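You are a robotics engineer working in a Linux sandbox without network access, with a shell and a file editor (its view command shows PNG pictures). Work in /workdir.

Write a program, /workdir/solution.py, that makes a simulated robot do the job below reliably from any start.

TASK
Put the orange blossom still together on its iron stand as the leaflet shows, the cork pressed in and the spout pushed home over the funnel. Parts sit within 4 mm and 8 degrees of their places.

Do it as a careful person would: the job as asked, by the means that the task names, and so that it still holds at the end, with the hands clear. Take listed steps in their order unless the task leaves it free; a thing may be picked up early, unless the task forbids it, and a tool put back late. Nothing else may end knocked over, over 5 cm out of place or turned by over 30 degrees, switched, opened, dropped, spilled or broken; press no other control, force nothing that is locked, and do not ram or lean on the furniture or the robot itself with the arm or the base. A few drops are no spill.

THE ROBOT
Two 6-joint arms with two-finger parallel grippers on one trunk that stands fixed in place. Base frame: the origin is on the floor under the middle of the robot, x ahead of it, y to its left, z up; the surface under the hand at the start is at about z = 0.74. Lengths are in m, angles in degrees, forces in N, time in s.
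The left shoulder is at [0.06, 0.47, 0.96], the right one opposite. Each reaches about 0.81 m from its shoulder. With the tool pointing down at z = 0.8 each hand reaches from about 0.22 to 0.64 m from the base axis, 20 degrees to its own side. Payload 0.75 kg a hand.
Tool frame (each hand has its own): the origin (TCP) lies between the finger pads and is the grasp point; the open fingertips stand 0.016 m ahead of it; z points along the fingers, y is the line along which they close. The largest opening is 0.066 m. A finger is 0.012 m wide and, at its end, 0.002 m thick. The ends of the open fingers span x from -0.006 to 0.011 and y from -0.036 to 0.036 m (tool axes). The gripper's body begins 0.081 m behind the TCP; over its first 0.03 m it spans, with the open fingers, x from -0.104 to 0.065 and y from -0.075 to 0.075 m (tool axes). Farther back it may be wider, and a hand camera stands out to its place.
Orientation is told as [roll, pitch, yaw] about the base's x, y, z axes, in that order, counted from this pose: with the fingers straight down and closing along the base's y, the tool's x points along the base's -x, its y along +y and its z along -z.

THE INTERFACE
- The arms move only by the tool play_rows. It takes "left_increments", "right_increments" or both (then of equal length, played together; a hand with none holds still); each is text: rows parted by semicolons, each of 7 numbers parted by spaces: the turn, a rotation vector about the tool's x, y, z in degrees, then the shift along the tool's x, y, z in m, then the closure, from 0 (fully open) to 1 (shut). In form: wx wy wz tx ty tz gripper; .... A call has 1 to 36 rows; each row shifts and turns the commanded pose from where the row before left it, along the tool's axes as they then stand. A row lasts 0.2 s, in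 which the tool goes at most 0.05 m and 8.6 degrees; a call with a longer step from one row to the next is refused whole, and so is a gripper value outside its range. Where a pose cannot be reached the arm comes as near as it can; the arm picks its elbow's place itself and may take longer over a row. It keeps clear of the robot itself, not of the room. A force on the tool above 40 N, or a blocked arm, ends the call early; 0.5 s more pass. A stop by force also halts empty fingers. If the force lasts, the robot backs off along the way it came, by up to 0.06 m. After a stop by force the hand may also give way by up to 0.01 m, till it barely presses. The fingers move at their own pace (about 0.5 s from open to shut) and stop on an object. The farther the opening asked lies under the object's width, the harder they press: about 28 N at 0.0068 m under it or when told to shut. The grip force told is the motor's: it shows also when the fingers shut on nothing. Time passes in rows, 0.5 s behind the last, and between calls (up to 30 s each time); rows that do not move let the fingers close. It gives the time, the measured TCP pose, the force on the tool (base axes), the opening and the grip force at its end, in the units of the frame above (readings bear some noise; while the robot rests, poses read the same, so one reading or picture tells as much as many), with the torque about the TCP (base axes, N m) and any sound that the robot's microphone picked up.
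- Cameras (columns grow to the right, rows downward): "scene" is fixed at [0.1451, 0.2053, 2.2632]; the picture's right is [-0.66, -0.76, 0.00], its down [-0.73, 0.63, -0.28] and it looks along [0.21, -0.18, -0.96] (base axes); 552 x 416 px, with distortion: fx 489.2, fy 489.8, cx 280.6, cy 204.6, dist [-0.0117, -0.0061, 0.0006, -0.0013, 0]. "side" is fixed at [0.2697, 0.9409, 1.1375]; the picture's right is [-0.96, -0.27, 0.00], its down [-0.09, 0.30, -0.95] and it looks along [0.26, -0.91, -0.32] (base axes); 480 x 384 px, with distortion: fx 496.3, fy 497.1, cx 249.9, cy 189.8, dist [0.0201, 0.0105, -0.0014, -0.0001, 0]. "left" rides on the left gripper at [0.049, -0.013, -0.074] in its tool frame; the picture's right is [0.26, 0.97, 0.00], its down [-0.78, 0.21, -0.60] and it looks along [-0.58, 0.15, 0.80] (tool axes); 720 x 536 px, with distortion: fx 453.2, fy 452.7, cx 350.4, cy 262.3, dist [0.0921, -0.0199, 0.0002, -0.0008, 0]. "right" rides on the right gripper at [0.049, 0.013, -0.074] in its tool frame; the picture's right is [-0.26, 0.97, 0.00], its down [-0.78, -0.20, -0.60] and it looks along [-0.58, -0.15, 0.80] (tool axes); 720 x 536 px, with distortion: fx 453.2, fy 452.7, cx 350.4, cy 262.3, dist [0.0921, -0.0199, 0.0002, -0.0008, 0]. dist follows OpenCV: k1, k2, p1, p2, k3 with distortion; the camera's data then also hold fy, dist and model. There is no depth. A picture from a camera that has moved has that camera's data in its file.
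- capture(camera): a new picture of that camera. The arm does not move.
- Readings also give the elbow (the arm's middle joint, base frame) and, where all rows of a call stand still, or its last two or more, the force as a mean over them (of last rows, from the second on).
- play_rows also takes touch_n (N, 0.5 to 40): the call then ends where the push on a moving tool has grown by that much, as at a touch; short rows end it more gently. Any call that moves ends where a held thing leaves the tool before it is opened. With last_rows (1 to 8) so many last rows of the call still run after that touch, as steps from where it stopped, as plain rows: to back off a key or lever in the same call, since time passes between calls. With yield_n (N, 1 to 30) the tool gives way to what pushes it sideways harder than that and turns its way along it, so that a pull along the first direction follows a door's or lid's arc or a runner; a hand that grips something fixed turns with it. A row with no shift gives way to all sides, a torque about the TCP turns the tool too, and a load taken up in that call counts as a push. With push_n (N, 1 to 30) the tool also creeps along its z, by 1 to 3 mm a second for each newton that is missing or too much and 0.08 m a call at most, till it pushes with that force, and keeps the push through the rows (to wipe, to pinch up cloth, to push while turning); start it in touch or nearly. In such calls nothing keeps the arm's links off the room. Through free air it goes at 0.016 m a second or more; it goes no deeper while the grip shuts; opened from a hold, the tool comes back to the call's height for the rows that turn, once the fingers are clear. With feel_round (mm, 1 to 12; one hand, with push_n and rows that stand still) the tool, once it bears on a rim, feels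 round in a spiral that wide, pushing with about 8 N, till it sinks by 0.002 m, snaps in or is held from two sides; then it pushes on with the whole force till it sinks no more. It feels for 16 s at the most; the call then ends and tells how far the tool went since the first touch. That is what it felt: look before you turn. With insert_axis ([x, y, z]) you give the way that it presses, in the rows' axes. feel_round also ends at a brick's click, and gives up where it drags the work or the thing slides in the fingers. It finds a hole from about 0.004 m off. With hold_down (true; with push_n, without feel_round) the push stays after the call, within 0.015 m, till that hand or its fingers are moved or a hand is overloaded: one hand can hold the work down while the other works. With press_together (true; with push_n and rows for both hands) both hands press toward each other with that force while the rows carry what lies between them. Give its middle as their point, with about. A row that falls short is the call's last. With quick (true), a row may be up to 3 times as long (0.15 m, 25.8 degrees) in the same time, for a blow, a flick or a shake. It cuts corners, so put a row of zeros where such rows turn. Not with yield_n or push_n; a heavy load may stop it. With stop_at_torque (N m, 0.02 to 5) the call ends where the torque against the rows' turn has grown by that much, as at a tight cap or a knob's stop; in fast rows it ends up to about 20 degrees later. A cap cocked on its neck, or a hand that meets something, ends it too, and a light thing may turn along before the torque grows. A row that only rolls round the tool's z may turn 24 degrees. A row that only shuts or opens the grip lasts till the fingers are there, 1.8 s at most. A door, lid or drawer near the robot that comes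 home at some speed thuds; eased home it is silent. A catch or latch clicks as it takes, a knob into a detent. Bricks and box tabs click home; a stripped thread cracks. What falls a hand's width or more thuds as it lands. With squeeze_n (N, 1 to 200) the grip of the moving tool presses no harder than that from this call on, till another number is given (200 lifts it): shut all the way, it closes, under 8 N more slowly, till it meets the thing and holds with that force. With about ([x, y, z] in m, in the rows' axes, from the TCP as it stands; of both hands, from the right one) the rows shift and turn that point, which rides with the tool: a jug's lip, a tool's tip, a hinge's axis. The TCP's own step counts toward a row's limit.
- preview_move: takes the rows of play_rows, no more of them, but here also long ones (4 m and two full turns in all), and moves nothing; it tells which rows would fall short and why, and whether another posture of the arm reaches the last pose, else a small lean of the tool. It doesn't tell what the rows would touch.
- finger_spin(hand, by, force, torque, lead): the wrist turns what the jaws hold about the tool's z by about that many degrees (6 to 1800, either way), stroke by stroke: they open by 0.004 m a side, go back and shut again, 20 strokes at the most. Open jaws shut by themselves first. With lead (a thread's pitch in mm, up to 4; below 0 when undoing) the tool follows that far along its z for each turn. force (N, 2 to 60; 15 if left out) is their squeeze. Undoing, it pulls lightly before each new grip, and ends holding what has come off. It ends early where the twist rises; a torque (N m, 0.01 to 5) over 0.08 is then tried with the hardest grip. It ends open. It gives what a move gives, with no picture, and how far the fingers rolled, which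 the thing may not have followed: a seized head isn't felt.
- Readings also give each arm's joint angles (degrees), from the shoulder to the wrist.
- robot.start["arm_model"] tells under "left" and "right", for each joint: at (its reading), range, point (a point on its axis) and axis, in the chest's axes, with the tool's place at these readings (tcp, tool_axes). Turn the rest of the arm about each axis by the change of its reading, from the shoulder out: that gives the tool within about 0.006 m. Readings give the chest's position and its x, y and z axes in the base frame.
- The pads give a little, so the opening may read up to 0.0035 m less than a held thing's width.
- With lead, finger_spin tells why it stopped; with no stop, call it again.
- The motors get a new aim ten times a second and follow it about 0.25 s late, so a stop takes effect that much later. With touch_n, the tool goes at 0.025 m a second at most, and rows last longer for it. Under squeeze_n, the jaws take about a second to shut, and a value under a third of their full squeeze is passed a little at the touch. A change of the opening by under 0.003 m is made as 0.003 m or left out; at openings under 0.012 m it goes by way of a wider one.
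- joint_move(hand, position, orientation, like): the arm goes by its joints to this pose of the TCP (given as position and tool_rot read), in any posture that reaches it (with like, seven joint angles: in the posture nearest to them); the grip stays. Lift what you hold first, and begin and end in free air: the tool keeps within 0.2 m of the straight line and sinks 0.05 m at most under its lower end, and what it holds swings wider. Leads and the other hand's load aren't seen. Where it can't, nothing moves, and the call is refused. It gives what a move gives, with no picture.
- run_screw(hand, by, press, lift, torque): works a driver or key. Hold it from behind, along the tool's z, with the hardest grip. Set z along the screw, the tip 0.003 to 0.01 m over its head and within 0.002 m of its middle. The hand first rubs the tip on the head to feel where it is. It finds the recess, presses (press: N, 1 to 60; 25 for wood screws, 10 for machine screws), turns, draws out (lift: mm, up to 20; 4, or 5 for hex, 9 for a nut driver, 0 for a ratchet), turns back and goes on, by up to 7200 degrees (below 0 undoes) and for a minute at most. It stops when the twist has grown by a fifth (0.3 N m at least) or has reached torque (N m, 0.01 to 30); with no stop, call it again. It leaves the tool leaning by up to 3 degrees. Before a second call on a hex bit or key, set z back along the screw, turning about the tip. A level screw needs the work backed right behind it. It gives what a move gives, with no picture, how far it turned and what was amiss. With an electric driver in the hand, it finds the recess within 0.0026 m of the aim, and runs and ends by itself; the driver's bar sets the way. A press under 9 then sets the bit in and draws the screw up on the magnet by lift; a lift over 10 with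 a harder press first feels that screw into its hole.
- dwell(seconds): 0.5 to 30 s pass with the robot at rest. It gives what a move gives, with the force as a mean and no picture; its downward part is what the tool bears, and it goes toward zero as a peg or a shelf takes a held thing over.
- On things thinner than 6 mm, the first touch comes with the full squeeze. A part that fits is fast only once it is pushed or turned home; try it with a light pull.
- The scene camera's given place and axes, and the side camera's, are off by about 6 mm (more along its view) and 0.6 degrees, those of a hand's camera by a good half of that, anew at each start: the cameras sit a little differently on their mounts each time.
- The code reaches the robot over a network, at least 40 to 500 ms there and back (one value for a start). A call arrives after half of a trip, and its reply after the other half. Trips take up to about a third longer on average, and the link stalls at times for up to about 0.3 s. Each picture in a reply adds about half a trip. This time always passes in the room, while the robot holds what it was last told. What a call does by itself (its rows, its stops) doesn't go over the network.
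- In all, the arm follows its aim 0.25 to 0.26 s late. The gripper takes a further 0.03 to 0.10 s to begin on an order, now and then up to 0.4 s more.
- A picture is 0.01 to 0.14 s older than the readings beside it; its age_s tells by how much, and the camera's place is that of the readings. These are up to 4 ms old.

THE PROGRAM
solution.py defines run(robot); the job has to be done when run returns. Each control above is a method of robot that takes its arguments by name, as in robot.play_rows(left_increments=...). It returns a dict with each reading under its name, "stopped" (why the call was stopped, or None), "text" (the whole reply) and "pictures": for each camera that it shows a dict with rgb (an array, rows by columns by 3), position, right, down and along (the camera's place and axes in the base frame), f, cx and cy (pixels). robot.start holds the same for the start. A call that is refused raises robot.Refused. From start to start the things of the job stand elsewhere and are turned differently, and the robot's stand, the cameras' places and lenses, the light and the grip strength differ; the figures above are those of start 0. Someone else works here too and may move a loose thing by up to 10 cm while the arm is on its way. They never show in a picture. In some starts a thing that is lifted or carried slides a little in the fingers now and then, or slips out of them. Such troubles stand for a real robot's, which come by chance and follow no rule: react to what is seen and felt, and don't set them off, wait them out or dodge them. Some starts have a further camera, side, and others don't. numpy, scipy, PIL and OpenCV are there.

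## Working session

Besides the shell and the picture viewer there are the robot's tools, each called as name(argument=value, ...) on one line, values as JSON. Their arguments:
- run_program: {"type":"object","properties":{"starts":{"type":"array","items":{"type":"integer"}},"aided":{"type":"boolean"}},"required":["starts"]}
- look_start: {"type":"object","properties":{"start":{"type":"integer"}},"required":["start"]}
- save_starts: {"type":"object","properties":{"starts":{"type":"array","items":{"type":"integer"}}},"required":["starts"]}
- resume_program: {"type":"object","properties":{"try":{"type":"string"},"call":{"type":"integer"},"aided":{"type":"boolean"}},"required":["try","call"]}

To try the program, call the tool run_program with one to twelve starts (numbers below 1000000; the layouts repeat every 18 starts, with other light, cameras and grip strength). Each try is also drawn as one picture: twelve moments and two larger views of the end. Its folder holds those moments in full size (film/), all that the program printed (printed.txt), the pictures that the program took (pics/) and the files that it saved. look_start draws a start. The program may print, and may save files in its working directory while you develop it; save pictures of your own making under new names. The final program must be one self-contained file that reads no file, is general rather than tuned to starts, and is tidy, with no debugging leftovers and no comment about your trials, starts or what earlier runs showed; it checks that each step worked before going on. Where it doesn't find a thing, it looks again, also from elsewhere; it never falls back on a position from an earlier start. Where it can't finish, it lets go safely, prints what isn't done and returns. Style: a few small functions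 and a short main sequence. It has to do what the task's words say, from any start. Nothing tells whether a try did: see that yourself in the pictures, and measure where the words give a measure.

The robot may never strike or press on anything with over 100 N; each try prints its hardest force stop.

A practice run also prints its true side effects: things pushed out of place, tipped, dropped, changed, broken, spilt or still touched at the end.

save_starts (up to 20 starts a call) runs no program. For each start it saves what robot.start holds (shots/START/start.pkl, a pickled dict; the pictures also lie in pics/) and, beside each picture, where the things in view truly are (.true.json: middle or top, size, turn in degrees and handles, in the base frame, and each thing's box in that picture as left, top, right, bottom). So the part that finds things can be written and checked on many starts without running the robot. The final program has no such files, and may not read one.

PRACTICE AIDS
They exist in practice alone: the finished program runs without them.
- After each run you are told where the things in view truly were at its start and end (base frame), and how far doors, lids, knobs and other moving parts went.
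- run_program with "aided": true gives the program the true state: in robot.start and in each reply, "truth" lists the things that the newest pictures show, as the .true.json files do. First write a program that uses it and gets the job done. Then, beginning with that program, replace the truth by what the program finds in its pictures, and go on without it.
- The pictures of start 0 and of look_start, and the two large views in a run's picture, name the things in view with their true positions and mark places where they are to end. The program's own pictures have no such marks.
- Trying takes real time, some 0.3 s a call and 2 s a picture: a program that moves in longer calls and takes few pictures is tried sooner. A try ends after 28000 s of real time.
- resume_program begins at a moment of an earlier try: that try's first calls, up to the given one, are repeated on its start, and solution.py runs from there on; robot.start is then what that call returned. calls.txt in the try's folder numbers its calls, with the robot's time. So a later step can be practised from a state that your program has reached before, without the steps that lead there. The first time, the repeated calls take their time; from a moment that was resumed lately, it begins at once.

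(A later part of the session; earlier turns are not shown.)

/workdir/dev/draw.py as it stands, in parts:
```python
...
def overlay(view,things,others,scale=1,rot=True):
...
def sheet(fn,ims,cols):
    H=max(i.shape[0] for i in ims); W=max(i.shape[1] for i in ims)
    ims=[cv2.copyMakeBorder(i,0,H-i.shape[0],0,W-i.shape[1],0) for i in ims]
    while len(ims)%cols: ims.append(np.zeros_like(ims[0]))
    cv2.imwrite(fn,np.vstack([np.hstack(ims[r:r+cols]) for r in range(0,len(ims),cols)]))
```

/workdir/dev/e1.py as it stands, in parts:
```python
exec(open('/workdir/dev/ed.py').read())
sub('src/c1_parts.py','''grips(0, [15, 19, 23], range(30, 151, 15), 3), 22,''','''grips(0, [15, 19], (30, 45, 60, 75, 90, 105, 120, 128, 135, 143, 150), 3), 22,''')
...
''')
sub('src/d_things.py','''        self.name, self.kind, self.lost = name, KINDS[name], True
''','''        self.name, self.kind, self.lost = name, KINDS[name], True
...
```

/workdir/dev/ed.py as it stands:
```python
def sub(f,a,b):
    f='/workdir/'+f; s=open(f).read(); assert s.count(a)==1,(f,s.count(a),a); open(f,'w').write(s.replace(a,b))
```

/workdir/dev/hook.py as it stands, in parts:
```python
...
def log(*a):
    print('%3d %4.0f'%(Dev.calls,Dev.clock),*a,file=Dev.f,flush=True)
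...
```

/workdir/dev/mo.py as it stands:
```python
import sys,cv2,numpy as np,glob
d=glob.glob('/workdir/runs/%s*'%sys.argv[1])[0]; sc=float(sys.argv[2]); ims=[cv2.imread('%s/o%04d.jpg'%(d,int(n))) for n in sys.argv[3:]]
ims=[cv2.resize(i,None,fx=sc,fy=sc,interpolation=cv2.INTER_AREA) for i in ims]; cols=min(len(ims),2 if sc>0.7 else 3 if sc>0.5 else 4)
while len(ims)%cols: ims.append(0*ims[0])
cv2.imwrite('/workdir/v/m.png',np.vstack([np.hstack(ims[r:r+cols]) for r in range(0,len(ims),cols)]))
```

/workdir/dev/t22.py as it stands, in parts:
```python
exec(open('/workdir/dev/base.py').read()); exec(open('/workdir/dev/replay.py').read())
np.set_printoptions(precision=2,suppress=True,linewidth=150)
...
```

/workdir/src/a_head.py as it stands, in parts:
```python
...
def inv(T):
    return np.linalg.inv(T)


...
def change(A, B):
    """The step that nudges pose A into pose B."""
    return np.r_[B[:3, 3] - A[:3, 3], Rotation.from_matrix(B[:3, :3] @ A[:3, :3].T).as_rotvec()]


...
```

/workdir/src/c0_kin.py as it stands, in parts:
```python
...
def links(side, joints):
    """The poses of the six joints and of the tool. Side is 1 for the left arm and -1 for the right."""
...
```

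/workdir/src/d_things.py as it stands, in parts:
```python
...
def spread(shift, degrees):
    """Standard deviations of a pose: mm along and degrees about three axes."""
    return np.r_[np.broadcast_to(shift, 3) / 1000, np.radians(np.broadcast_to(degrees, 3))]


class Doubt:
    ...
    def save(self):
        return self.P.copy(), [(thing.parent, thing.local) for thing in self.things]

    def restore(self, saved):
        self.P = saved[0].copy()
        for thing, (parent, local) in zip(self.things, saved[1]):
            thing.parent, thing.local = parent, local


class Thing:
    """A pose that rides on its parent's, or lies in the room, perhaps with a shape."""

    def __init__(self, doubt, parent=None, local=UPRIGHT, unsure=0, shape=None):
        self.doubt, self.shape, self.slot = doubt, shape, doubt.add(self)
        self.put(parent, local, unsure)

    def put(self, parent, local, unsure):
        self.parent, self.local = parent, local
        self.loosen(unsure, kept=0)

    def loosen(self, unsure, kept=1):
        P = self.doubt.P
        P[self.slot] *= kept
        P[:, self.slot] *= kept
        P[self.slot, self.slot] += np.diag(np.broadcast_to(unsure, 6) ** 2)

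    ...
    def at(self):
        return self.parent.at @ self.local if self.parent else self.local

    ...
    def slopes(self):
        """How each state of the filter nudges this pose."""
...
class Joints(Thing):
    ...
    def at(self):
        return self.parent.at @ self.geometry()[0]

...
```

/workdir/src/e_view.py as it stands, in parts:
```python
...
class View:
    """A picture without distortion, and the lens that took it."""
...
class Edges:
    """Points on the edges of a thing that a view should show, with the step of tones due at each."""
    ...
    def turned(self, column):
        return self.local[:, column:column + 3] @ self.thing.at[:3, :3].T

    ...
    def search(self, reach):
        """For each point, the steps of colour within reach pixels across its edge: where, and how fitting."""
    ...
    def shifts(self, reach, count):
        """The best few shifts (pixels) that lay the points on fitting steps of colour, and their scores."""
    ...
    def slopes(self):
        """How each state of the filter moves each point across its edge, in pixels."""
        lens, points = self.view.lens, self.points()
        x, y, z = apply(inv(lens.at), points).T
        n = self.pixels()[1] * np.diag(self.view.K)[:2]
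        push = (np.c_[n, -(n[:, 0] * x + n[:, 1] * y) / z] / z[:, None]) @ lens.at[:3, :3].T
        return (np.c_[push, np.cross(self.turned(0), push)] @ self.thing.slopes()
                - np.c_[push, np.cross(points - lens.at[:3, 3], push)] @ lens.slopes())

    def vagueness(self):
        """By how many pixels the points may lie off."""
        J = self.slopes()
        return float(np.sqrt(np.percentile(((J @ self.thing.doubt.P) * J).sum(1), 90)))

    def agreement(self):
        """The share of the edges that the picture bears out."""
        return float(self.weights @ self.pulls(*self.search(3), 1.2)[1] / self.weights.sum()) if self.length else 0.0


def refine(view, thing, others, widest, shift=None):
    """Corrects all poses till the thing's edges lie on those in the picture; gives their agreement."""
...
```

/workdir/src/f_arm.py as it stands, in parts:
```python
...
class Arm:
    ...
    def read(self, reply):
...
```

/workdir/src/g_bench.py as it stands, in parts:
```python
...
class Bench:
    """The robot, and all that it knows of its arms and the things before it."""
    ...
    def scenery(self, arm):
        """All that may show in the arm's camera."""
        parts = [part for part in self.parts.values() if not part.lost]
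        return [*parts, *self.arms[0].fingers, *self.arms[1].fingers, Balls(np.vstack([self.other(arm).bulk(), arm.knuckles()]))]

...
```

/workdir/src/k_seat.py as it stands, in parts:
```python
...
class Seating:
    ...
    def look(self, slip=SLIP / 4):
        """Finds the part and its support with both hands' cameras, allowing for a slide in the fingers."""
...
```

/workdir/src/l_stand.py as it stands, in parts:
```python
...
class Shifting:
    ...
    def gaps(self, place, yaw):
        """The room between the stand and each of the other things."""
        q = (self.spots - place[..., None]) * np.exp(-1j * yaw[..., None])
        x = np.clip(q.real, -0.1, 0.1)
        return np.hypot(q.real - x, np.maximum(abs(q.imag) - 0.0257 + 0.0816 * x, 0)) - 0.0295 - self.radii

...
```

```bash
cd /workdir && cat > dev/pads.py <<'E'
import sys,re,glob
for f in sys.argv[1:]:
    print(f); cur=None
    def out():
        if cur and cur[1]: print('  ',cur[0].ljust(50),' first',cur[1][0],' last',cur[1][-1])
    for l in open(f+'/log.txt'):
        if ' LEG ' in l: out(); cur=[re.sub(r'\s+',' ',l[:9]+' '.join(l[13:].split()[:2])+' '+' '.join(re.findall(r'tilt (\d+)',l))),[]]
        m=re.search(r'pad (\[.*\])',l)
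        if m and cur: cur[1].append(re.sub(r'\s+',' ',m.group(1)).ljust(34))
        if 'Trying' in l and 'found' not in l: out(); cur=None; print('   ',l.strip()[:120])
    out()
E
python3 dev/pads.py runs/018_start{3,7,8,11,13}
```

```text
runs/018_start3
    21 65 sieve left 0 0                               first [-0.2 0.1 -1.1 0.3 -0.3 -0. ]       last [-0.1 0.1 -1.2 0.3 -0.3 -0.1]     
    43 106 spout left 26 30                            first [ 1.2 0.1 -1.3 0.4 -1. -1.1]        last [ 0.7 0.2 -0.9 0.3 -0.7 -1. ]     
    93  206 Trying again: the stand isn't where it was.
   154 317 boiler left 20 20                           first [-0.3 0.2 -0.7 3.3 0.8 -2.1]        last [-0.6 0.1 -0.6 1.9 4.1 -1.8]      
   196 396 pan left 20 20                              first [ 0. 0. 0. 0. 0. 0.]                last [ 0. 0. 0. 0. 0. 0.]              
    213  425 Trying again: the pan doesn't show in the hand.
   230 461 pan left 20 20                              first [ 0. 0. 0. 0. 0. 0.]                last [ 0. 0. 0. 0. 0. 0.]              
    250  497 Trying again: the pan doesn't show in the hand.
   268 536 pan left 20 19                              first [ 0. 0. 0. 0. 0. 0.]                last [ 0. 0. 0. 0. 0. 0.]              
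    286  565 Trying again: the pan doesn't show in the hand.
   304 606 pan left 20 19                              first [ 0. 0. 0. 0. 0. 0.]                last [ 0. 0. 0. 0. 0. 0.]              
    322  634 Trying again: the pan doesn't show in the hand.
   339 672 pan left 20 19                              first [ 0.2 0.1 2.6 5.4 -5.9 4.5]         last [ 0.1 0. 1.8 7.4 -5. 5. ]         
    367  721 Trying again: a pose is out of the left arm's reach.
runs/018_start7
    72 181 boiler left 20 20                           first [ 0.9 -0.2 0.2 1.7 -0.9 -1.8]       last [ 0.8 -0.2 -0.5 1.8 -0.4 -3. ]    
   110 255 pan left 20 20                              first [ 0.3 -2.5 0.4 4.4 -2.3 -5.1]       last [-2.7 -0.8 0.4 6.2 -0.7 -5.3]     
   147 332 sieve left 25 25                            first [ 1.7 0.2 -0.8 0.2 0.2 -0.1]        last [ 2.1 0.2 2.7 -0.4 3.1 -0.5]      
   197 420 ring left 20 20                             first [ 0.9 -0.7 -0. -1. 1. -2.1]         last [ 2. -0.2 0.3 0.9 -0.8 -0.4]      
    242  510 Trying again: the arm stopped (stopped in row 4 (right hand): the arm was blocked; the commanded pose is now th
runs/018_start8
    20 57 funnel left 29 30                            first [ 0.5 -0.1 0.4 -0.1 -0. -0. ]       last [ 0.6 -0.2 0.4 -0.1 0.1 0.1]      
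    43 101 spout left 3 0                              first [-0.3 0. -1.5 -0.1 0.2 -1.5]        last [-0.4 0.1 -1.3 -0.2 0.2 -1.6]     
   120 224 boiler left 20 20                           first [-1.6 0. 1.8 2. -0.6 1.8]           last [-2.2 -0.2 1.3 1.6 0.1 0.5]       
   160 298 pan left 20 20                              first [ 1.5 -0.3 0.5 2.9 -0.5 -1.9]       last [ 2.4 -0.5 -0.2 3.2 -0.1 -0.5]    
   199 374 sieve left 30 30                            first [-0.4 0.3 -0.2 0.4 1.2 -0.3]        last [-0.7 0.2 -0.3 0.2 2.3 -0.1]      
   241 452 ring left 30 30                             first [ 0.6 0.7 -0. -0.2 -0.7 0.7]        last [ 1.6 0.4 -0. 0.5 -1.3 0.6]       
    288  544 Trying again: the arm stopped (stopped in row 4 (right hand): the arm was blocked; the commanded pose is now th
runs/018_start11
    21 78 spout left 3 0                               first [-0.8 0.1 -0.5 -3. 0.6 -0.3]        last [-0.7 0.1 -0.8 -2.7 0.7 -0.5]     
    99  232 Trying again: the fingers missed the boiler.
    113  260 Trying again: the fingers missed the boiler.
    128  289 Trying again: the fingers missed the boiler.
    142  316 Trying again: the fingers missed the boiler.
   149 331 boiler left 20 20                           first [-0.5 -0.1 1.6 1.4 0. 1.1]          last [ 0.5 -0.3 3.1 1.2 1.4 2.4]       
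   199 435 pan left 20 20                              first [-0.8 -0.5 0.8 6.5 0.3 -0.1]        last [ -9. -0.9 5.1 37.3 4. -18.9]     
   251 546 sieve left 20 21                            first [ 0.6 0.2 -1. 0.1 0.2 -0. ]         last [-0.1 0.3 -0.5 0.8 2.4 0.6]       
   308 668 ring left 20 20                             first [ 1.4 0.3 -0.2 0.4 0. 2.6]          last [ 2.3 0.1 -0.1 1.2 -1. 2.3]       
   349 749 cooler right 30 30                          first [ 1.3 0.1 -0. -2.2 0.5 2.9]         last [ 0.5 0.5 -0.7 -2.3 -0. 0.4]      
    399  897 Trying again: the arm stopped (right hand out of reach, approached as far as the arm can).
   404 909 cork right 51 128                           first [-1.1 -0.5 0.7 -0.4 0.3 1.1]        last [ 0.3 -0.2 -3.5 0.4 0.2 1. ]      
    468 1050 Trying again: the lid isn't where it was.
    477 1071 Trying again: the lid isn't where it was.
    486 1097 Trying again: the lid isn't where it was.
    495 1122 Trying again: the lid isn't where it was.
    504 1148 Trying again: the lid isn't where it was.
   511 1166 lid right 40 40                            first [ 0.3 0.6 -1.4 -0. -0.4 -0. ]       last [ 0.2 0.3 -1.3 -1.1 2.5 1.7]      
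   564 1278 bottle right 10 10                         first [ 1.6 -0.3 -2.9 0.1 -0.6 0.3]       last [ 1.2 0.1 -3.3 -0.1 -1.1 0.1]     
   587 1347 bottle left 20 20                          first [-0.5 0.1 -1.1 1.8 -0.6 0.3]        last [-1.2 -0.1 -0.5 0.9 5.8 -2. ]     
   631 1463 funnel left 9 10                           first [-0.1 -0.1 0.4 0. 0.6 -1.3]         last [-0. 0.1 1.8 -0.2 0.1 -1.8]       
runs/018_start13
    22 73 funnel left 29 30                            first [ 0.3 -0.1 0.5 0.1 0.4 -0.3]        last [ 0.5 -0.1 0.4 -0.1 0.5 -0.4]     
    47 132 cork right 31 30                            first [ 0.9 -0.4 -1.1 0. -0.2 0.2]        last [ 0.8 -0.4 -0.9 0.1 0.2 0.1]      
    93 211 boiler left 20 20                           first [-0.6 -0. -1.3 0.9 0.4 0.1]         last [-1.2 -0. -0.4 1.6 0.6 -0.1]      
   130 290 pan left 20 20                              first [ 0. 0. 0. 0. 0. 0.]                last [ 0. 0. 0. 0. 0. 0.]              
    148  318 Trying again: the pan doesn't show in the hand.
   165 354 pan left 20 20                              first [ 0. 0. 0. 0. 0. 0.]                last [ 0. 0. 0. 0. 0. 0.]              
    184  389 Trying again: the pan doesn't show in the hand.
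   202 431 pan left 20 20                              first [-1.5 -0.2 1.4 4.6 -0.2 1.9]        last [-3.9 -0.5 0.2 5.3 -0.3 -1.9]     
   245 515 sieve left 25 25                            first [-1.5 0.2 -2.7 0.2 0. -0.1]         last [-1.3 0.2 -3.8 -1.5 5.8 -2.7]     
   293 602 ring left 20 20                             first [ 1.7 0.7 -2. -0.6 -0.5 1.6]        last [ 1.8 0.6 -2.3 -0.3 -1.6 2.2]     
   329 664 cooler right 30 30                          first [-1. 0.6 -0.9 -1.5 0.2 0.1]         last [-1.5 0.7 -0.6 -1.5 0.3 1. ]      
   368 738 cork right 52 128                           first [ 2. -0.2 1.7 0.7 -1.6 -0.6]        last [ 3.3 0.4 -0.2 2.5 -0.6 -1.9]     
    419  842 Trying again: the cork isn't where it was.
    424  852 Trying again: the cork isn't where it was.
    429  862 Trying again: the cork isn't where it was.
    434  871 Trying again: the cork isn't where it was.
    439  881 Trying again: the cork isn't where it was.
   442 887 cork right 31 30                            first [ 0.6 -0.2 -1.6 -0.6 -1.1 0.5]      last [ 0.6 0. -2.8 2.2 2.2 -1.1]       
    493  979 Trying again: the lid isn't where it was.
   500 996 lid right 40 40                             first [-0.5 -0.2 0. 0.1 -0.2 -0.1]        last [-0.2 -0.2 -0.3 0. 0.2 0.1]       
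   552 1079 bottle left 60 60                          first [ 0.6 0.3 -1.5 -0.9 1. -1.8]        last [ 0.7 0. -2.4 -0.9 -1.9 0.1]      
   592 1183 funnel left 9 10                           first [-1.3 -0.2 0. 0.2 0.3 0.3]          last [-1.9 -0.1 0.4 0.4 0.3 0.1]       
   629 1257 spout left 3 90                            first [-1.2 0.5 -1.7 -1.1 0. -0.1]        last [-2. 0.4 -1.6 -0.3 -1. -0.8]      
    744 1486 Trying again: the arm stopped (left hand out of reach, approached as far as the arm can).
   747 1491 spout left 72 69                           first [ 3. 0.2 -0.3 -3.2 -9.6 2.2]        last [ 1.5 0.6 -1.8 11.3 4.2 -17.7]    
    777 1540 Trying again: the spout doesn't show in the hand.
```

```bash
cd /workdir && cat > dev/lg.sh <<'E'
#!/bin/bash
# lg.sh run from to : log lines between two call numbers
awk -v a=$2 -v b=$3 '$1+0>=a && $1+0<=b && $1 ~ /^[0-9]+$/' runs/$1/log.txt | sed -E 's/sag \[[^]]*\] //; s/\[ +/[/g; s/ +/ /g' | cut -c1-${4:-230}
E
chmod +x dev/lg.sh; dev/lg.sh 018_start3 196 213; python3 dev/mo.py 018_start3 0.6 198 200 205 208 209 212
```

```text
196 396 look l +pan | err [5.1 2.8 0.5] tilt 0.1/0.0
196 396 LEG pan left ease 1.00 to boiler tilt 20 az -107 -> tilt 20 az -132
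196 396 ===== take
197 404 go l 30 at [591 452 855] miss [-1.1 -1.2 -6.1] 0.8d F [-10.9 -0.7 -0.4] gap 40.1
198 404 look l pan 0.75 stand 0.76 boile 0.81 ring 0.79 sieve 0.84 coole 0.86 lid 0.85 funne 0.57 cork 0.70 | err [4.5 0.9 0.5] tilt 0.2/0.0
199 406 go l 3 at [588 440 835] miss [-0.9 -2.4 -0.8] 0.3d F [2.6 -0.3 1.5] gap 40.1
200 406 look l pan 0.72 stand 0.76 ring 0.78 sieve 0.84 boile 0.73 funne 0.68 lid 0.86 | err [4.5 0.8 0.5] tilt 0.2/0.0
201 408 go l 3 at [587 438 824] miss [-0.2 0.7 1.4] 0.4d F [2.9 0.4 2. ] gap 40.1
202 409 go l 3 at [587 434 814] miss [0.3 -0.7 -0.8] 0.3d F [2.4 0.4 2.4] gap 40.1
203 410 grip l gap 10.3 force 32.9
204 412 go l 6 at [586 433 837] miss [-1.3 0.7 -6.7] 0.8d F [-1.8 -0.7 -7. ] gap 9.6
205 412 look l pan 0.29 stand 0.70 lid 0.84 boile 0.77 funne 0.63 | err [11.6 -4.5 11.2] tilt 0.2/13.0 pad [0. 0. 0. 0. 0. 0.]
205 412 ===== seat.run
206 421 go l 32 at [440 56 955] miss [2.6 3.6 5.3] 1.2d F [11.5 -9.8 -0.6] gap 8.9
207 425 go r 14 at [413 -120 928] miss [-5.3 7.5 -4.9] 1.7d F [1.5 0.2 2.1] gap 66.0
208 425 look r pan 0.21 boile 0.57 stand 0.84 f 0.54 f 0.64 ring 0.68 sieve 0.40 | err [20.9 -14.4 24.8] tilt 1.0/28.0 rel [16.9 -14.9 24.9] off [2.2 3.4 49.4] pad [0. 0. 0. 0. 0. 0.]
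209 425 look l pan 0.16 boile 0.04 f 0.10 | err [20.9 -14.4 24.8] tilt 1.0/28.0 rel [16.9 -14.9 24.9] off [2.2 3.4 49.4] pad [0. 0. 0. 0. 0. 0.]
210 425 look r pan 0.23 boile 0.56 stand 0.84 f 0.55 f 0.64 sieve 0.42 ring 0.69 | err [20.9 -14.1 24.1] tilt 0.9/28.0 rel [16.8 -14.7 23.8] off [2. 3.6 49.3] pad [0. 0. 0. 0. 0. 0.]
211 425 look l pan 0.18 boile 0.05 f 0.11 | err [20.9 -14.1 24.1] tilt 0.9/28.0 rel [16.8 -14.7 23.8] off [2. 3.6 49.3] pad [0. 0. 0. 0. 0. 0.]
212 425 look r pan 0.19 boile 0.56 stand 0.82 f 0.55 f 0.64 sieve 0.42 | err [21. -13.7 24.5] tilt 0.9/28.0 rel [16.6 -14.4 23.6] off [1.7 3.7 49.1] pad [0. 0. 0. 0. 0. 0.]
213 425 look l pan 0.17 boile 0.04 f 0.12 | err [21. -13.7 24.5] tilt 0.9/28.0 rel [16.6 -14.4 23.6] off [1.7 3.7 49.1] pad [0. 0. 0. 0. 0. 0.]
213 425 Trying again: the pan doesn't show in the hand.
213 425 ===== recover
```

View /workdir/v/m.png

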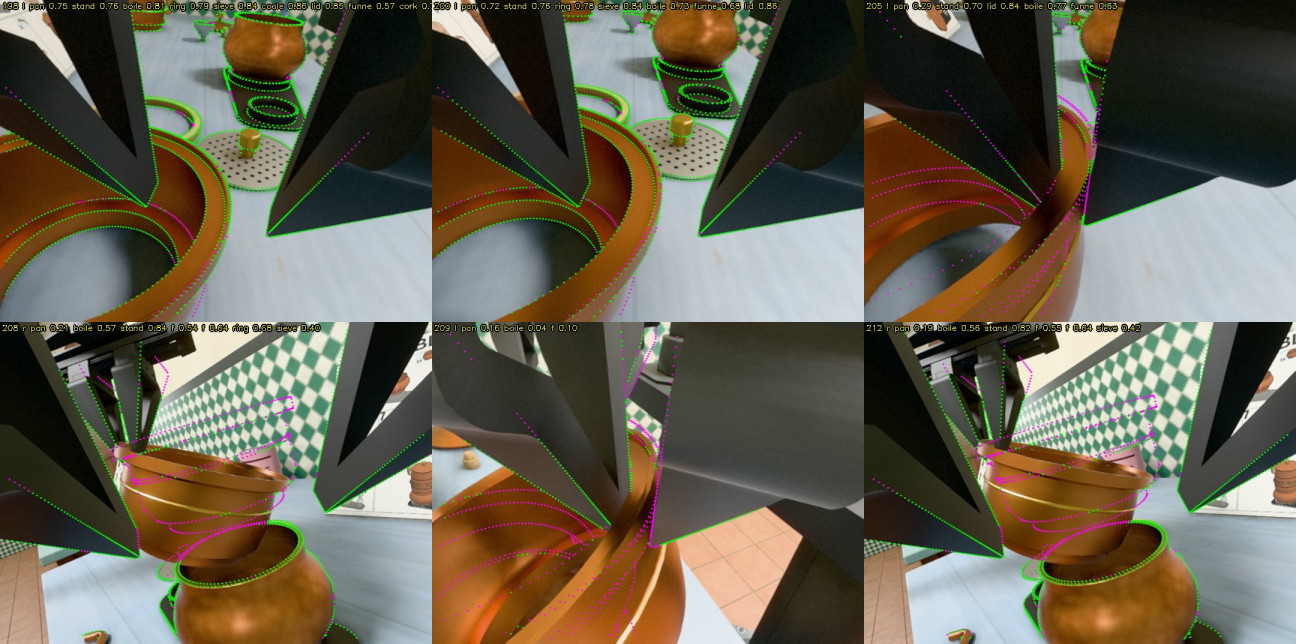

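```bash
cd /workdir && grep -E "grip [lr]" runs/018_start11/log.txt | head -14 | cut -c1-60 | paste - - ; dev/lg.sh 018_start11 461 477 200;  dev/lg.sh 018_start13 488 493 200; python3 dev/mo.py 018_start11 0.6 464 466 468 477 513 515
```

```text
 28   93 grip l gap 15.9 force 31.3	 39  118 grip l gap 27.6 force 0.0
 48  136 grip l gap 5.7 force 31.6	 61  157 grip l gap 15.9 force 0.1
 71  178 grip l gap 3.9 force 31.0	 84  198 grip l gap 15.9 force 0.1
 99  232 grip l gap 1.5 force 31.3	101  236 grip l gap 12.6 force 0.1
113  260 grip l gap 1.5 force 30.9	115  264 grip l gap 12.6 force 0.0
128  289 grip l gap 1.5 force 31.0	130  292 grip l gap 12.6 force 0.0
142  316 grip l gap 1.5 force 31.1	144  320 grip l gap 12.6 force 0.0
461 1020 look l coole 0.79 f 0.84 cork 0.84 f 0.63 | err [5.6 -8.5 0. ] tilt 1.1/0.0 rel [-0.4 -0.6 -1.6] off [0.8 0.6 0.9]
462 1020 look r coole 0.71 pan 0.66 cork 0.83 | err [4.9 -8.1 0.5] tilt 0.7/0.0 rel [-1.2 -0.6 -1. ] off [-0.1 0.4 1.2]
462 1020 SITS cork True 0.4 -0.0 0.0
462 1020 ===== inspect
463 1030 go l 30 at [321 474 1114] miss [1.6 3.4 13.9] 2.1d F [3.6 -0.9 1.9] gap 65.7
465 1043 go r 31 at [384 -522 921] miss [-4.8 -2.2 -4.8] 0.6d F [1.6 0.2 -2.9] gap 66.0
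466 1043 look r bottl 0.76 +lid | err [1.6 -10.3 0.1] tilt 0.1/0.0
466 1043 LEG lid right ease 1.00 to cooler tilt 40 az 92 -> tilt 40 az 72
466 1043 ===== take
467 1050 go r 21 at [469 -470 823] miss [-0.4 3.8 -4.1] 1.4d F [-5.7 1.8 1.4] gap 48.9
468 1050 look r lid 0.20 LOST lid
468 1050 Trying again: the lid isn't where it was.
468 1050 ===== recover
470 1054 grip r gap 60.0 force 0.0
471 1057 go r 8 at [469 -504 864] miss [-3. -1.1 -8.8] 1.5d F [-0.2 0.7 -3.7] gap 60.0
471 1057 ===== inspect
472 1063 go r 18 at [401 -382 1018] miss [-1.8 -3.2 5. ] 1.5d F [6.9 0.2 1.8] gap 66.0
473 1063 look r +lid | err [-0.3 -7.6 -0. ] tilt 0.1/0.0
474 1066 go r 5 at [400 -371 942] miss [0.6 2.5 -1.8] 0.4d F [0.7 0.2 2.8] gap 66.0
475 1066 look r +lid | err [-0.2 -7.6 0. ] tilt 0.1/0.0
475 1066 LEG lid right ease 1.00 to cooler tilt 40 az 90 -> tilt 40 az 72
475 1066 ===== take
476 1071 go r 13 at [465 -465 822] miss [-0.9 6.2 -5.5] 1.8d F [-4.7 2.1 2.1] gap 48.9
477 1071 look r lid 0.08 LOST lid
477 1071 Trying again: the lid isn't where it was.
477 1071 ===== recover
488 967 look r bottl 0.79 cork 0.87 spout 0.77 funne 0.88 +lid | err [3.9 2. 0.1] tilt 0.1/0.0
488 967 LEG lid right ease 1.00 to cooler tilt 40 az 92 -> tilt 40 az 79
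488 967 ===== take
490 977 go r 30 at [385 -408 829] miss [-1.7 1.5 2.3] 0.6d F [4.8 -0.6 -1.7] gap 49.1
491 977 look r lid 0.54 | err [4. 2.2 0. ] tilt 0.1/0.0
492 979 go r 4 at [383 -391 804] miss [-1.4 0.2 -1.9] 0.8d F [1.7 -0.9 1.7] gap 49.1
493 979 look r lid 0.28 LOST lid
493 979 Trying again: the lid isn't where it was.
493 979 ===== recover[ WARN:0@0.008] global loadsave.cpp:275 findDecoder imread_('/workdir/runs/018_start11/o0464.jpg'): can't open/read file: check file path/integrity
Traceback (most recent call last):
  File "/workdir/dev/mo.py", line 3, in <module>
    ims=[cv2.resize(i,None,fx=sc,fy=sc,interpolation=cv2.INTER_AREA) for i in ims]; cols=min(len(ims),2 if sc>0.7 else 3 if sc>0.5 else 4)
         ~~~~~~~~~~^^^^^^^^^^^^^^^^^^^^^^^^^^^^^^^^^^^^^^^^^^^^^^^^^
cv2.error: OpenCV(4.12.0) /io/opencv/modules/imgproc/src/resize.cpp:4208: error: (-215:Assertion failed) !ssize.empty() in function 'resize'
```

View /workdir/v/m.png

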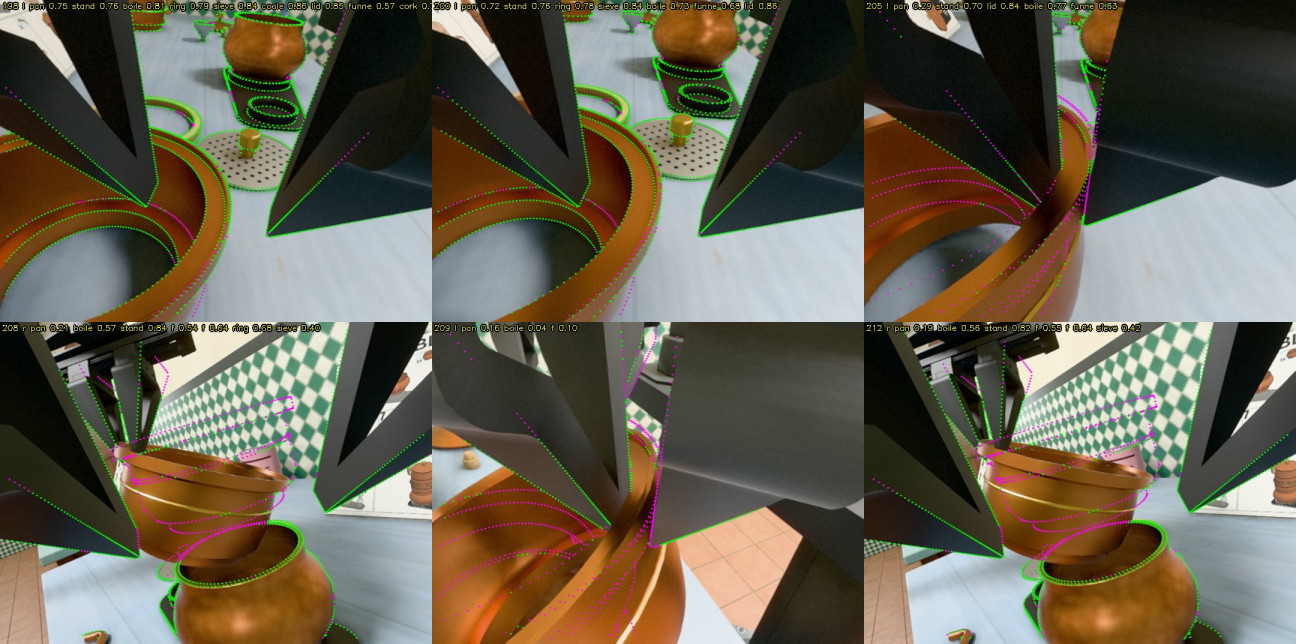

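```bash
cd /workdir && cat > dev/mo.py <<'E'
import sys,cv2,os,numpy as np
run,sc=sys.argv[1],float(sys.argv[2])
fs=['/workdir/runs/%s/%s'%(run,('r%04d.png'%int(c[1:]) if c[0]=='r' else 'o%04d.jpg'%int(c))) for c in sys.argv[3:]]
print('missing',[f[-9:] for f in fs if not os.path.exists(f)])
ims=[cv2.resize(cv2.imread(f),None,fx=sc,fy=sc,interpolation=cv2.INTER_AREA) for f in fs if os.path.exists(f)]
cols=min(len(ims),2 if sc>0.7 else 3 if sc>0.5 else 4)
ims+=[0*ims[0]]*(-len(ims)%cols)
cv2.imwrite('/workdir/v/m.png',np.vstack([np.hstack(ims[i:i+cols]) for i in range(0,len(ims),cols)]))
E
python3 dev/mo.py 018_start11 0.6 466 468 477 r477 513 515
```

```text
missing []
```

View /workdir/v/m.png

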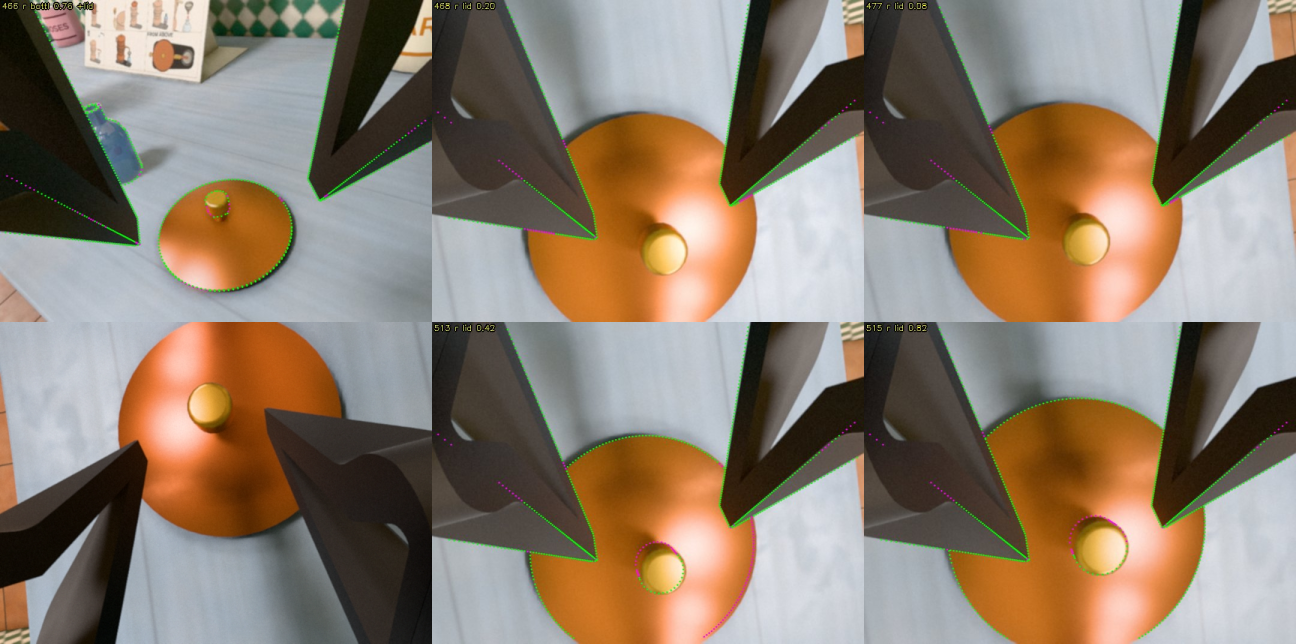

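```bash
cd /workdir && cat dev/base.py dev/draw.py dev/fake.py dev/t37.py | head -120; cat build.py
```

```text
import glob,pickle,json,time,os,sys
exec(''.join(open(f).read() for f in sorted(glob.glob('/workdir/src/*.py'))))
exec(open('/workdir/dev/draw.py').read())
TRUE_NAMES={'iron stand':'stand','copper boiler':'boiler','blossom pan':'pan','sieve disc':'sieve','cork ring':'ring','copper cooler':'cooler','copper lid':'lid','blossom water bottle':'bottle','tin funnel':'funnel','spout pipe':'spout','cork stopper':'cork','stopper block':'cork block','funnel block':'funnel block'}
CENTRES={'stand':(0,0,8.4),'boiler':(0,0,50),'pan':(0,0,36.5),'sieve':(0,0,15.5),'ring':(0,0,5),'cooler':(5,0,52.5),'lid':(0,0,25),'bottle':(0,0,52),'funnel':(0,0,23),'spout':(43,0,-10),'cork':(0,0,13.5),'cork block':(0,0,9),'funnel block':(0,0,11)}
def true_pose(name,t):
    c=np.array(t['centre']); Y=turn(2,t['yaw'])
    R=Y@turn(0,90) if name=='spout' else turn(0,180) if name=='cork' else turn(2,180)@turn(1,62) if t['tilt']>30 else Y
    return pose(c)@R@inv(mm(*CENTRES[name]))
def overlay(view,things,others,scale=1,rot=True):
    im=np.clip(255*(view.rgb/255)**0.75,0,255).astype(np.uint8)[:,:,::-1].copy()
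    if scale!=1: im=cv2.resize(im,None,fx=scale,fy=scale,interpolation=cv2.INTER_CUBIC)
    for t in things:
        try: e=Edges(view,t,others,6/scale)
        except Exception: continue
        if not e.length: continue
        tr=e.pulls(*e.search(3),1.2)[1]
        for p,g in zip(e.pixels()[0],tr):
            cv2.circle(im,tuple(np.round(((p+.5)*scale-.5)*16).astype(int)),14,(0,255,0) if g>0.4 else (255,0,255),-1,cv2.LINE_AA,4)
    return im[::-1,::-1].copy() if rot else im
def label(im,t,row=0):
    cv2.putText(im,t,(3,14+15*row),0,0.45,(0,0,0),3); cv2.putText(im,t,(3,14+15*row),0,0.45,(0,255,255),1); return im
def sheet(fn,ims,cols):
    H=max(i.shape[0] for i in ims); W=max(i.shape[1] for i in ims)
    ims=[cv2.copyMakeBorder(i,0,H-i.shape[0],0,W-i.shape[1],0) for i in ims]
    while len(ims)%cols: ims.append(np.zeros_like(ims[0]))
    cv2.imwrite(fn,np.vstack([np.hstack(ims[r:r+cols]) for r in range(0,len(ims),cols)]))
class Fake:
    """kinematic stand-in for the robot"""
    class Refused(Exception): pass
    def __init__(s,n):
        s.start=pickle.load(open(f'/workdir/shots/{n}/start.pkl','rb')); s.T={h:read_pose(s.start,h) for h in('left','right')}; s.g={'left':0,'right':0}; s.calls=0; s.rows=0
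        s.truth={TRUE_NAMES[t['name']]:t for f in glob.glob(f'/workdir/shots/{n}/pics/*.true.json') for t in json.load(open(f))['things'] if t['name'] in TRUE_NAMES}
    def play_rows(s,**k):
        s.calls+=1
        for h in s.T:
            for r in k.get(h+'_increments','').split(';'):
                if r.strip():
                    v=np.array(r.split(),float); assert norm(v[:3])<=8.6 and norm(v[3:6])<=.05 and 0<=v[6]<=1,v
                    s.T[h]=s.T[h]@pose(v[3:6],Rotation.from_rotvec(v[:3],degrees=True).as_matrix()); s.g[h]=v[6]; s.rows+=1
        d={'stopped':None}
        for h,T in s.T.items():
            d[h+'_position']=T[:3,3]; d[h+'_tool_rot']=Rotation.from_matrix(T[:3,:3]@np.diag([-1.,1,-1])).as_euler('xyz',degrees=True); d[h+'_finger_gap']=0.066*(1-s.g[h]); d[h+'_contact_force']=[0,0,0]; d[h+'_gripper_force']=0
        return d
def known(n):
    r=Fake(n); b=Bench(r); b.surveyed=True
    for k,t in r.truth.items(): p=b.parts[k]; p.put(None,true_pose(k,t),spread(1,1)); p.lost=False
    c=np.vstack([p.skin() for p in b.parts.values()]); b.top=free_top(r.start['pictures']['scene'],c)
    return b
exec(open('/workdir/dev/base.py').read()); exec(open('/workdir/dev/fake.py').read())
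os.makedirs('/tmp/fk%s'%sys.argv[1],exist_ok=True); os.chdir('/tmp/fk%s'%sys.argv[1])
exec(open('/workdir/dev/hook.py').read())
def look(s,arm):
    for p in s.parts.values(): p.lost=False
    return list(s.parts.values())
Bench.look=look; Arm.holds=lambda s:s.held is not None
_ho=Arm.hold
def hold(s,part,grip): _ho(s,part,inv(part.at)@s.tool.at)
Arm.hold=hold
def learn(s,moved): s.sag=np.zeros(6)
Arm.learn=learn; PLAY[:]=1e-6
for n in map(int,sys.argv[1:]):
    b=known(n); b.robot=Rec(b.robot); t0=time.time(); Dev.calls=0
    try:
        persist(b,b.parts['stand'],shift_stand)
        for name in ORDER: persist(b,b.parts[name],fit)
        for a in b.arms: b.park(a)
    except Exception: print(traceback.format_exc()[-250:])
    print(n,'calls',Dev.calls,'rows',b.robot.r.rows,'%.0fs'%(time.time()-t0),flush=True)
import sys,glob,base64,zlib
src=''.join(open(f).read() for f in sorted(glob.glob('/workdir/src/*.py')))
for extra in sys.argv[1:]:
    if extra.endswith('.pkl'): src+='\nSNAP=%r\n'%base64.b64encode(zlib.compress(open(extra,'rb').read())).decode()
    else: src+='\n\n'+open('/workdir/dev/'+extra+'.py').read()
open('/workdir/solution.py','w').write(src)
```

```bash
cd /workdir && cat > dev/replay.py <<'E'
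# replays recorded looks from a snapshot:  b,view,arm = replay(run,snap,call)
import re
def snapshot_bench(run,snap):
    n=int(run.split('start')[1]); 
    class R: start=pickle.load(open('/workdir/shots/0/start.pkl','rb'))
    b=Bench(R); s=pickle.load(open('/workdir/runs/%s/snap_%04d.pkl'%(run,snap),'rb'))
    while len(b.doubt.things)<len(s['things']): Thing(b.doubt)
    T=b.doubt.things; b.doubt.P=s['P'].copy()
    for t,(p,l) in zip(T,s['things']): t.parent,t.local=(None if p is None else T[p]),l
    for k,v in s['lost'].items(): b.parts[k].lost=v
    for a,d in zip(b.arms,s['arms']):
        d=dict(d); a.joints.read=d.pop('read'); h=d.pop('held'); a.held=h and b.parts[h]; a.__dict__.update(d)
    b.top=s['top']; b.surveyed=s['surveyed']; return b
def replay(run,snap,upto,each=None):
    b=snapshot_bench(run,snap); tape=pickle.load(open('/workdir/runs/%s/tape.pkl'%run,'rb')); gaps={}
    for l in open('/workdir/runs/%s/log.txt'%run):
        m=re.match(r'\s*(\d+)\s+\d+\s+(go|grip) (\w).*gap (\S+)',l)
        if m: gaps[int(m[1]),m[3]]=float(m[4])/1000
    for t in tape:
        if not snap<t[1]<=upto: continue
        arm=b.arms[t[2]=='right']
        if t[0]=='play':
            T=links(arm.side,t[4])[6]; n=arm.name
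            arm.read({n+'_position':T[:3,3],n+'_tool_rot':Rotation.from_matrix(T[:3,:3]@np.diag([-1.,1,-1])).as_euler('xyz',degrees=True),n+'_finger_gap':gaps.get((t[1],n[0]),arm.gap),n+'_contact_force':t[7]})
        else:
            pic=dict(t[7],rgb=cv2.imread('/workdir/runs/%s/r%04d.png'%(run,t[1]))[:,:,::-1])
            b.robot.capture=lambda camera,pic=pic:{'pictures':{camera:pic}}; b.truth=t[11]
            if t[1]==upto: return b,View(pic,arm.lens),arm
            if each: each(b,arm,t[1])
            else: b.look(arm)
E
cat > dev/t42.py <<'E'
exec(open('/workdir/dev/base.py').read()); exec(open('/workdir/dev/replay.py').read())
np.set_printoptions(precision=1,suppress=True,linewidth=200,sign=' ')
ims=[]
for run,snap,call in (('018_start11',466,468),('018_start11',475,477),('018_start13',488,493)):
    b,view,arm=replay(run,snap,call); p=b.parts['lid']; sc=b.scenery(arm)
    e=Edges(view,p,sc,7); print('vague',e.vagueness(),[(round(s,2),x) for s,x in e.shifts(70,3)])
    ims.append(cv2.resize(overlay(view,[p],sc),None,fx=.55,fy=.55,interpolation=cv2.INTER_AREA))
    S=b.doubt.save()
    def rel(): 
        J=p.slopes()-arm.lens.slopes(); J[:3]-=np.cross(arm.lens.slopes()[3:].T,p.at[:3,3]-arm.lens.at[:3,3]).T; return J
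    J=rel(); print('rel sd',np.sqrt(np.diag(J@b.doubt.P@J.T))*[1000,1000,1000,57,57,57]); A=inv(arm.lens.at)@p.at; L=arm.lens.at
    for loose in (0,1):
        b.doubt.restore(S)
        if loose: p.loosen(spread(10,2))
        sh=Edges(view,p,sc,7).shifts(70,1)[0][1]
        s=refine(view,p,sc,7,sh); c=change(L@A,L@inv(arm.lens.at)@p.at); print(loose,s,Edges(view,p,sc).agreement(),c*[1000,1000,1000,57,57,57])
        ims.append(cv2.resize(overlay(view,[p],sc),None,fx=.55,fy=.55,interpolation=cv2.INTER_AREA))
sheet('v/m.png',ims,3)
E
OMP_NUM_THREADS=1 python3 dev/t42.py
```

```text
vague 7.269574803831608 [(np.float32(0.92), array([ -4., -10.])), (np.float32(0.18), array([-46., -70.])), (np.float32(0.18), array([-52.,  50.]))]
rel sd [  2.1   2.    1.6   0.4   0.4  18.6]
0 0.16187348432432833 0.22793285144766823 [-0.   1.8 -0.4 -0.   0.   7. ]
1 0.083450871805742 0.08340542796473725 [-1.9  7.6 -8.2  0.6 -0.6  0.2]
vague 7.5916200693518645 [(np.float32(0.94), array([ 2., -4.])), (np.float32(0.18), array([-70.,  32.])), (np.float32(0.17), array([-46., -70.]))]
rel sd [  2.1   2.2   1.6   0.4   0.4  10. ]
0 0.07863708563230833 0.07689361479960591 [ 0.7  1.7 -3.7 -0.1  0.2 13.4]
1 0.08853004909149555 0.08791123383896106 [-0.4  3.5 -7.4 -0.1  0.8  0.3]
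vague 8.5462584883783 [(np.float32(0.94), array([ 2., -4.])), (np.float32(0.2), array([-64.,  32.])), (np.float32(0.12), array([ 44.,  68.]))]
rel sd [  2.    1.9   1.6   0.4   0.4  19.8]
0 0.09711383046200044 0.09697154933911169 [ 0.6  2.2 -4.7  0.   0.1 13.7]
1 0.1598856994124344 0.15908400952198803 [-1.7  4.5 -8.5  0.1  2.1  3.2]
```

View /workdir/v/m.png

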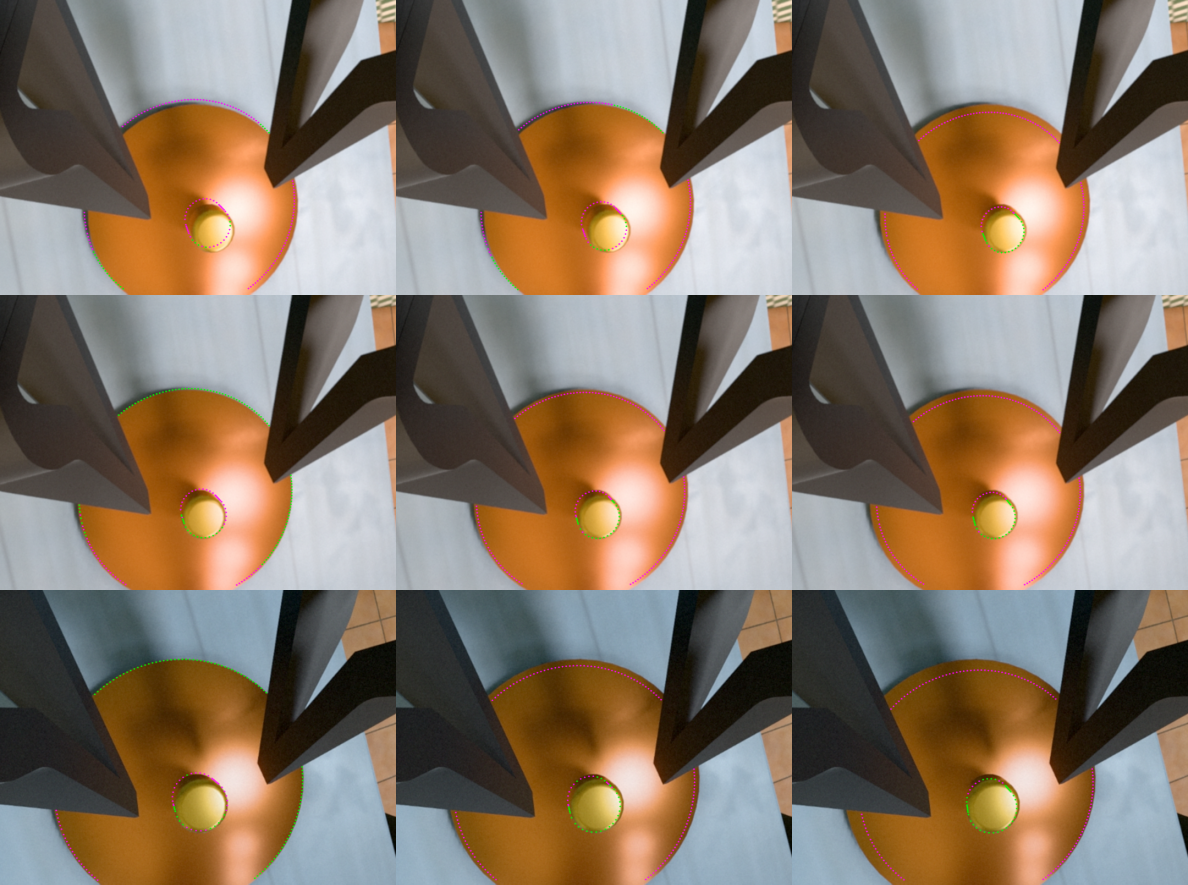

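```bash
cd /workdir && python3 - <<'E'
exec(open('dev/ed.py').read())
sub('src/e_view.py','''        return (np.c_[push, np.cross(self.turned(0), push)] @ self.thing.slopes()
                - np.c_[push, np.cross(points - lens.at[:3, 3], push)] @ lens.slopes())''','''        twist = np.cross(self.turned(0), push)
        if self.thing.round:
            twist -= np.outer(twist @ self.thing.at[:3, 2], self.thing.at[:3, 2])
        return (np.c_[push, twist] @ self.thing.slopes()
                - np.c_[push, np.cross(points - lens.at[:3, 3], push)] @ lens.slopes())''')
sub('src/d_things.py','''    """A pose that rides on its parent's, or lies in the room, perhaps with a shape."""
''','''    """A pose that rides on its parent's, or lies in the room, perhaps with a shape."""

    round = False   # whether it looks the same however it is turned about its z axis
''')
E
OMP_NUM_THREADS=1 python3 dev/t42.py
```

```text
vague 7.269574803831649 [(np.float32(0.92), array([ -4., -10.])), (np.float32(0.18), array([-46., -70.])), (np.float32(0.18), array([-52.,  50.]))]
rel sd [  2.1   2.    1.6   0.4   0.4  18.6]
0 0.8273885999957994 0.8237542540050787 [-1.6  3.3  0.4  0.7  0.5  1.8]
1 0.8204004135017838 0.8237424760936286 [-1.6  3.3  0.3  0.7  0.6  0. ]
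vague 7.591620069351947 [(np.float32(0.94), array([ 2., -4.])), (np.float32(0.18), array([-70.,  32.])), (np.float32(0.17), array([-46., -70.]))]
rel sd [  2.1   2.2   1.6   0.4   0.4  10. ]
0 0.8300427334098945 0.8308792285677089 [ 0.6  0.5  0.7  0.8  0.4  0.2]
1 0.8281876167838631 0.8285352806763129 [ 0.6  0.5  0.7  0.9  0.5 -0. ]
vague 3.6869405510741324 [(np.float32(0.95), array([ 2., -4.])), (np.float32(0.2), array([-64.,  32.]))]
rel sd [  0.8   0.8   0.8   0.2   0.2  19.8]
0 0.8264291261565127 0.8264972054444317 [-0.2  0.1  0.6 -0.1 -0.   0.2]
1 0.8244713300094487 0.8227563869548911 [-0.2  0.1  0.6 -0.1 -0.   0. ]
```

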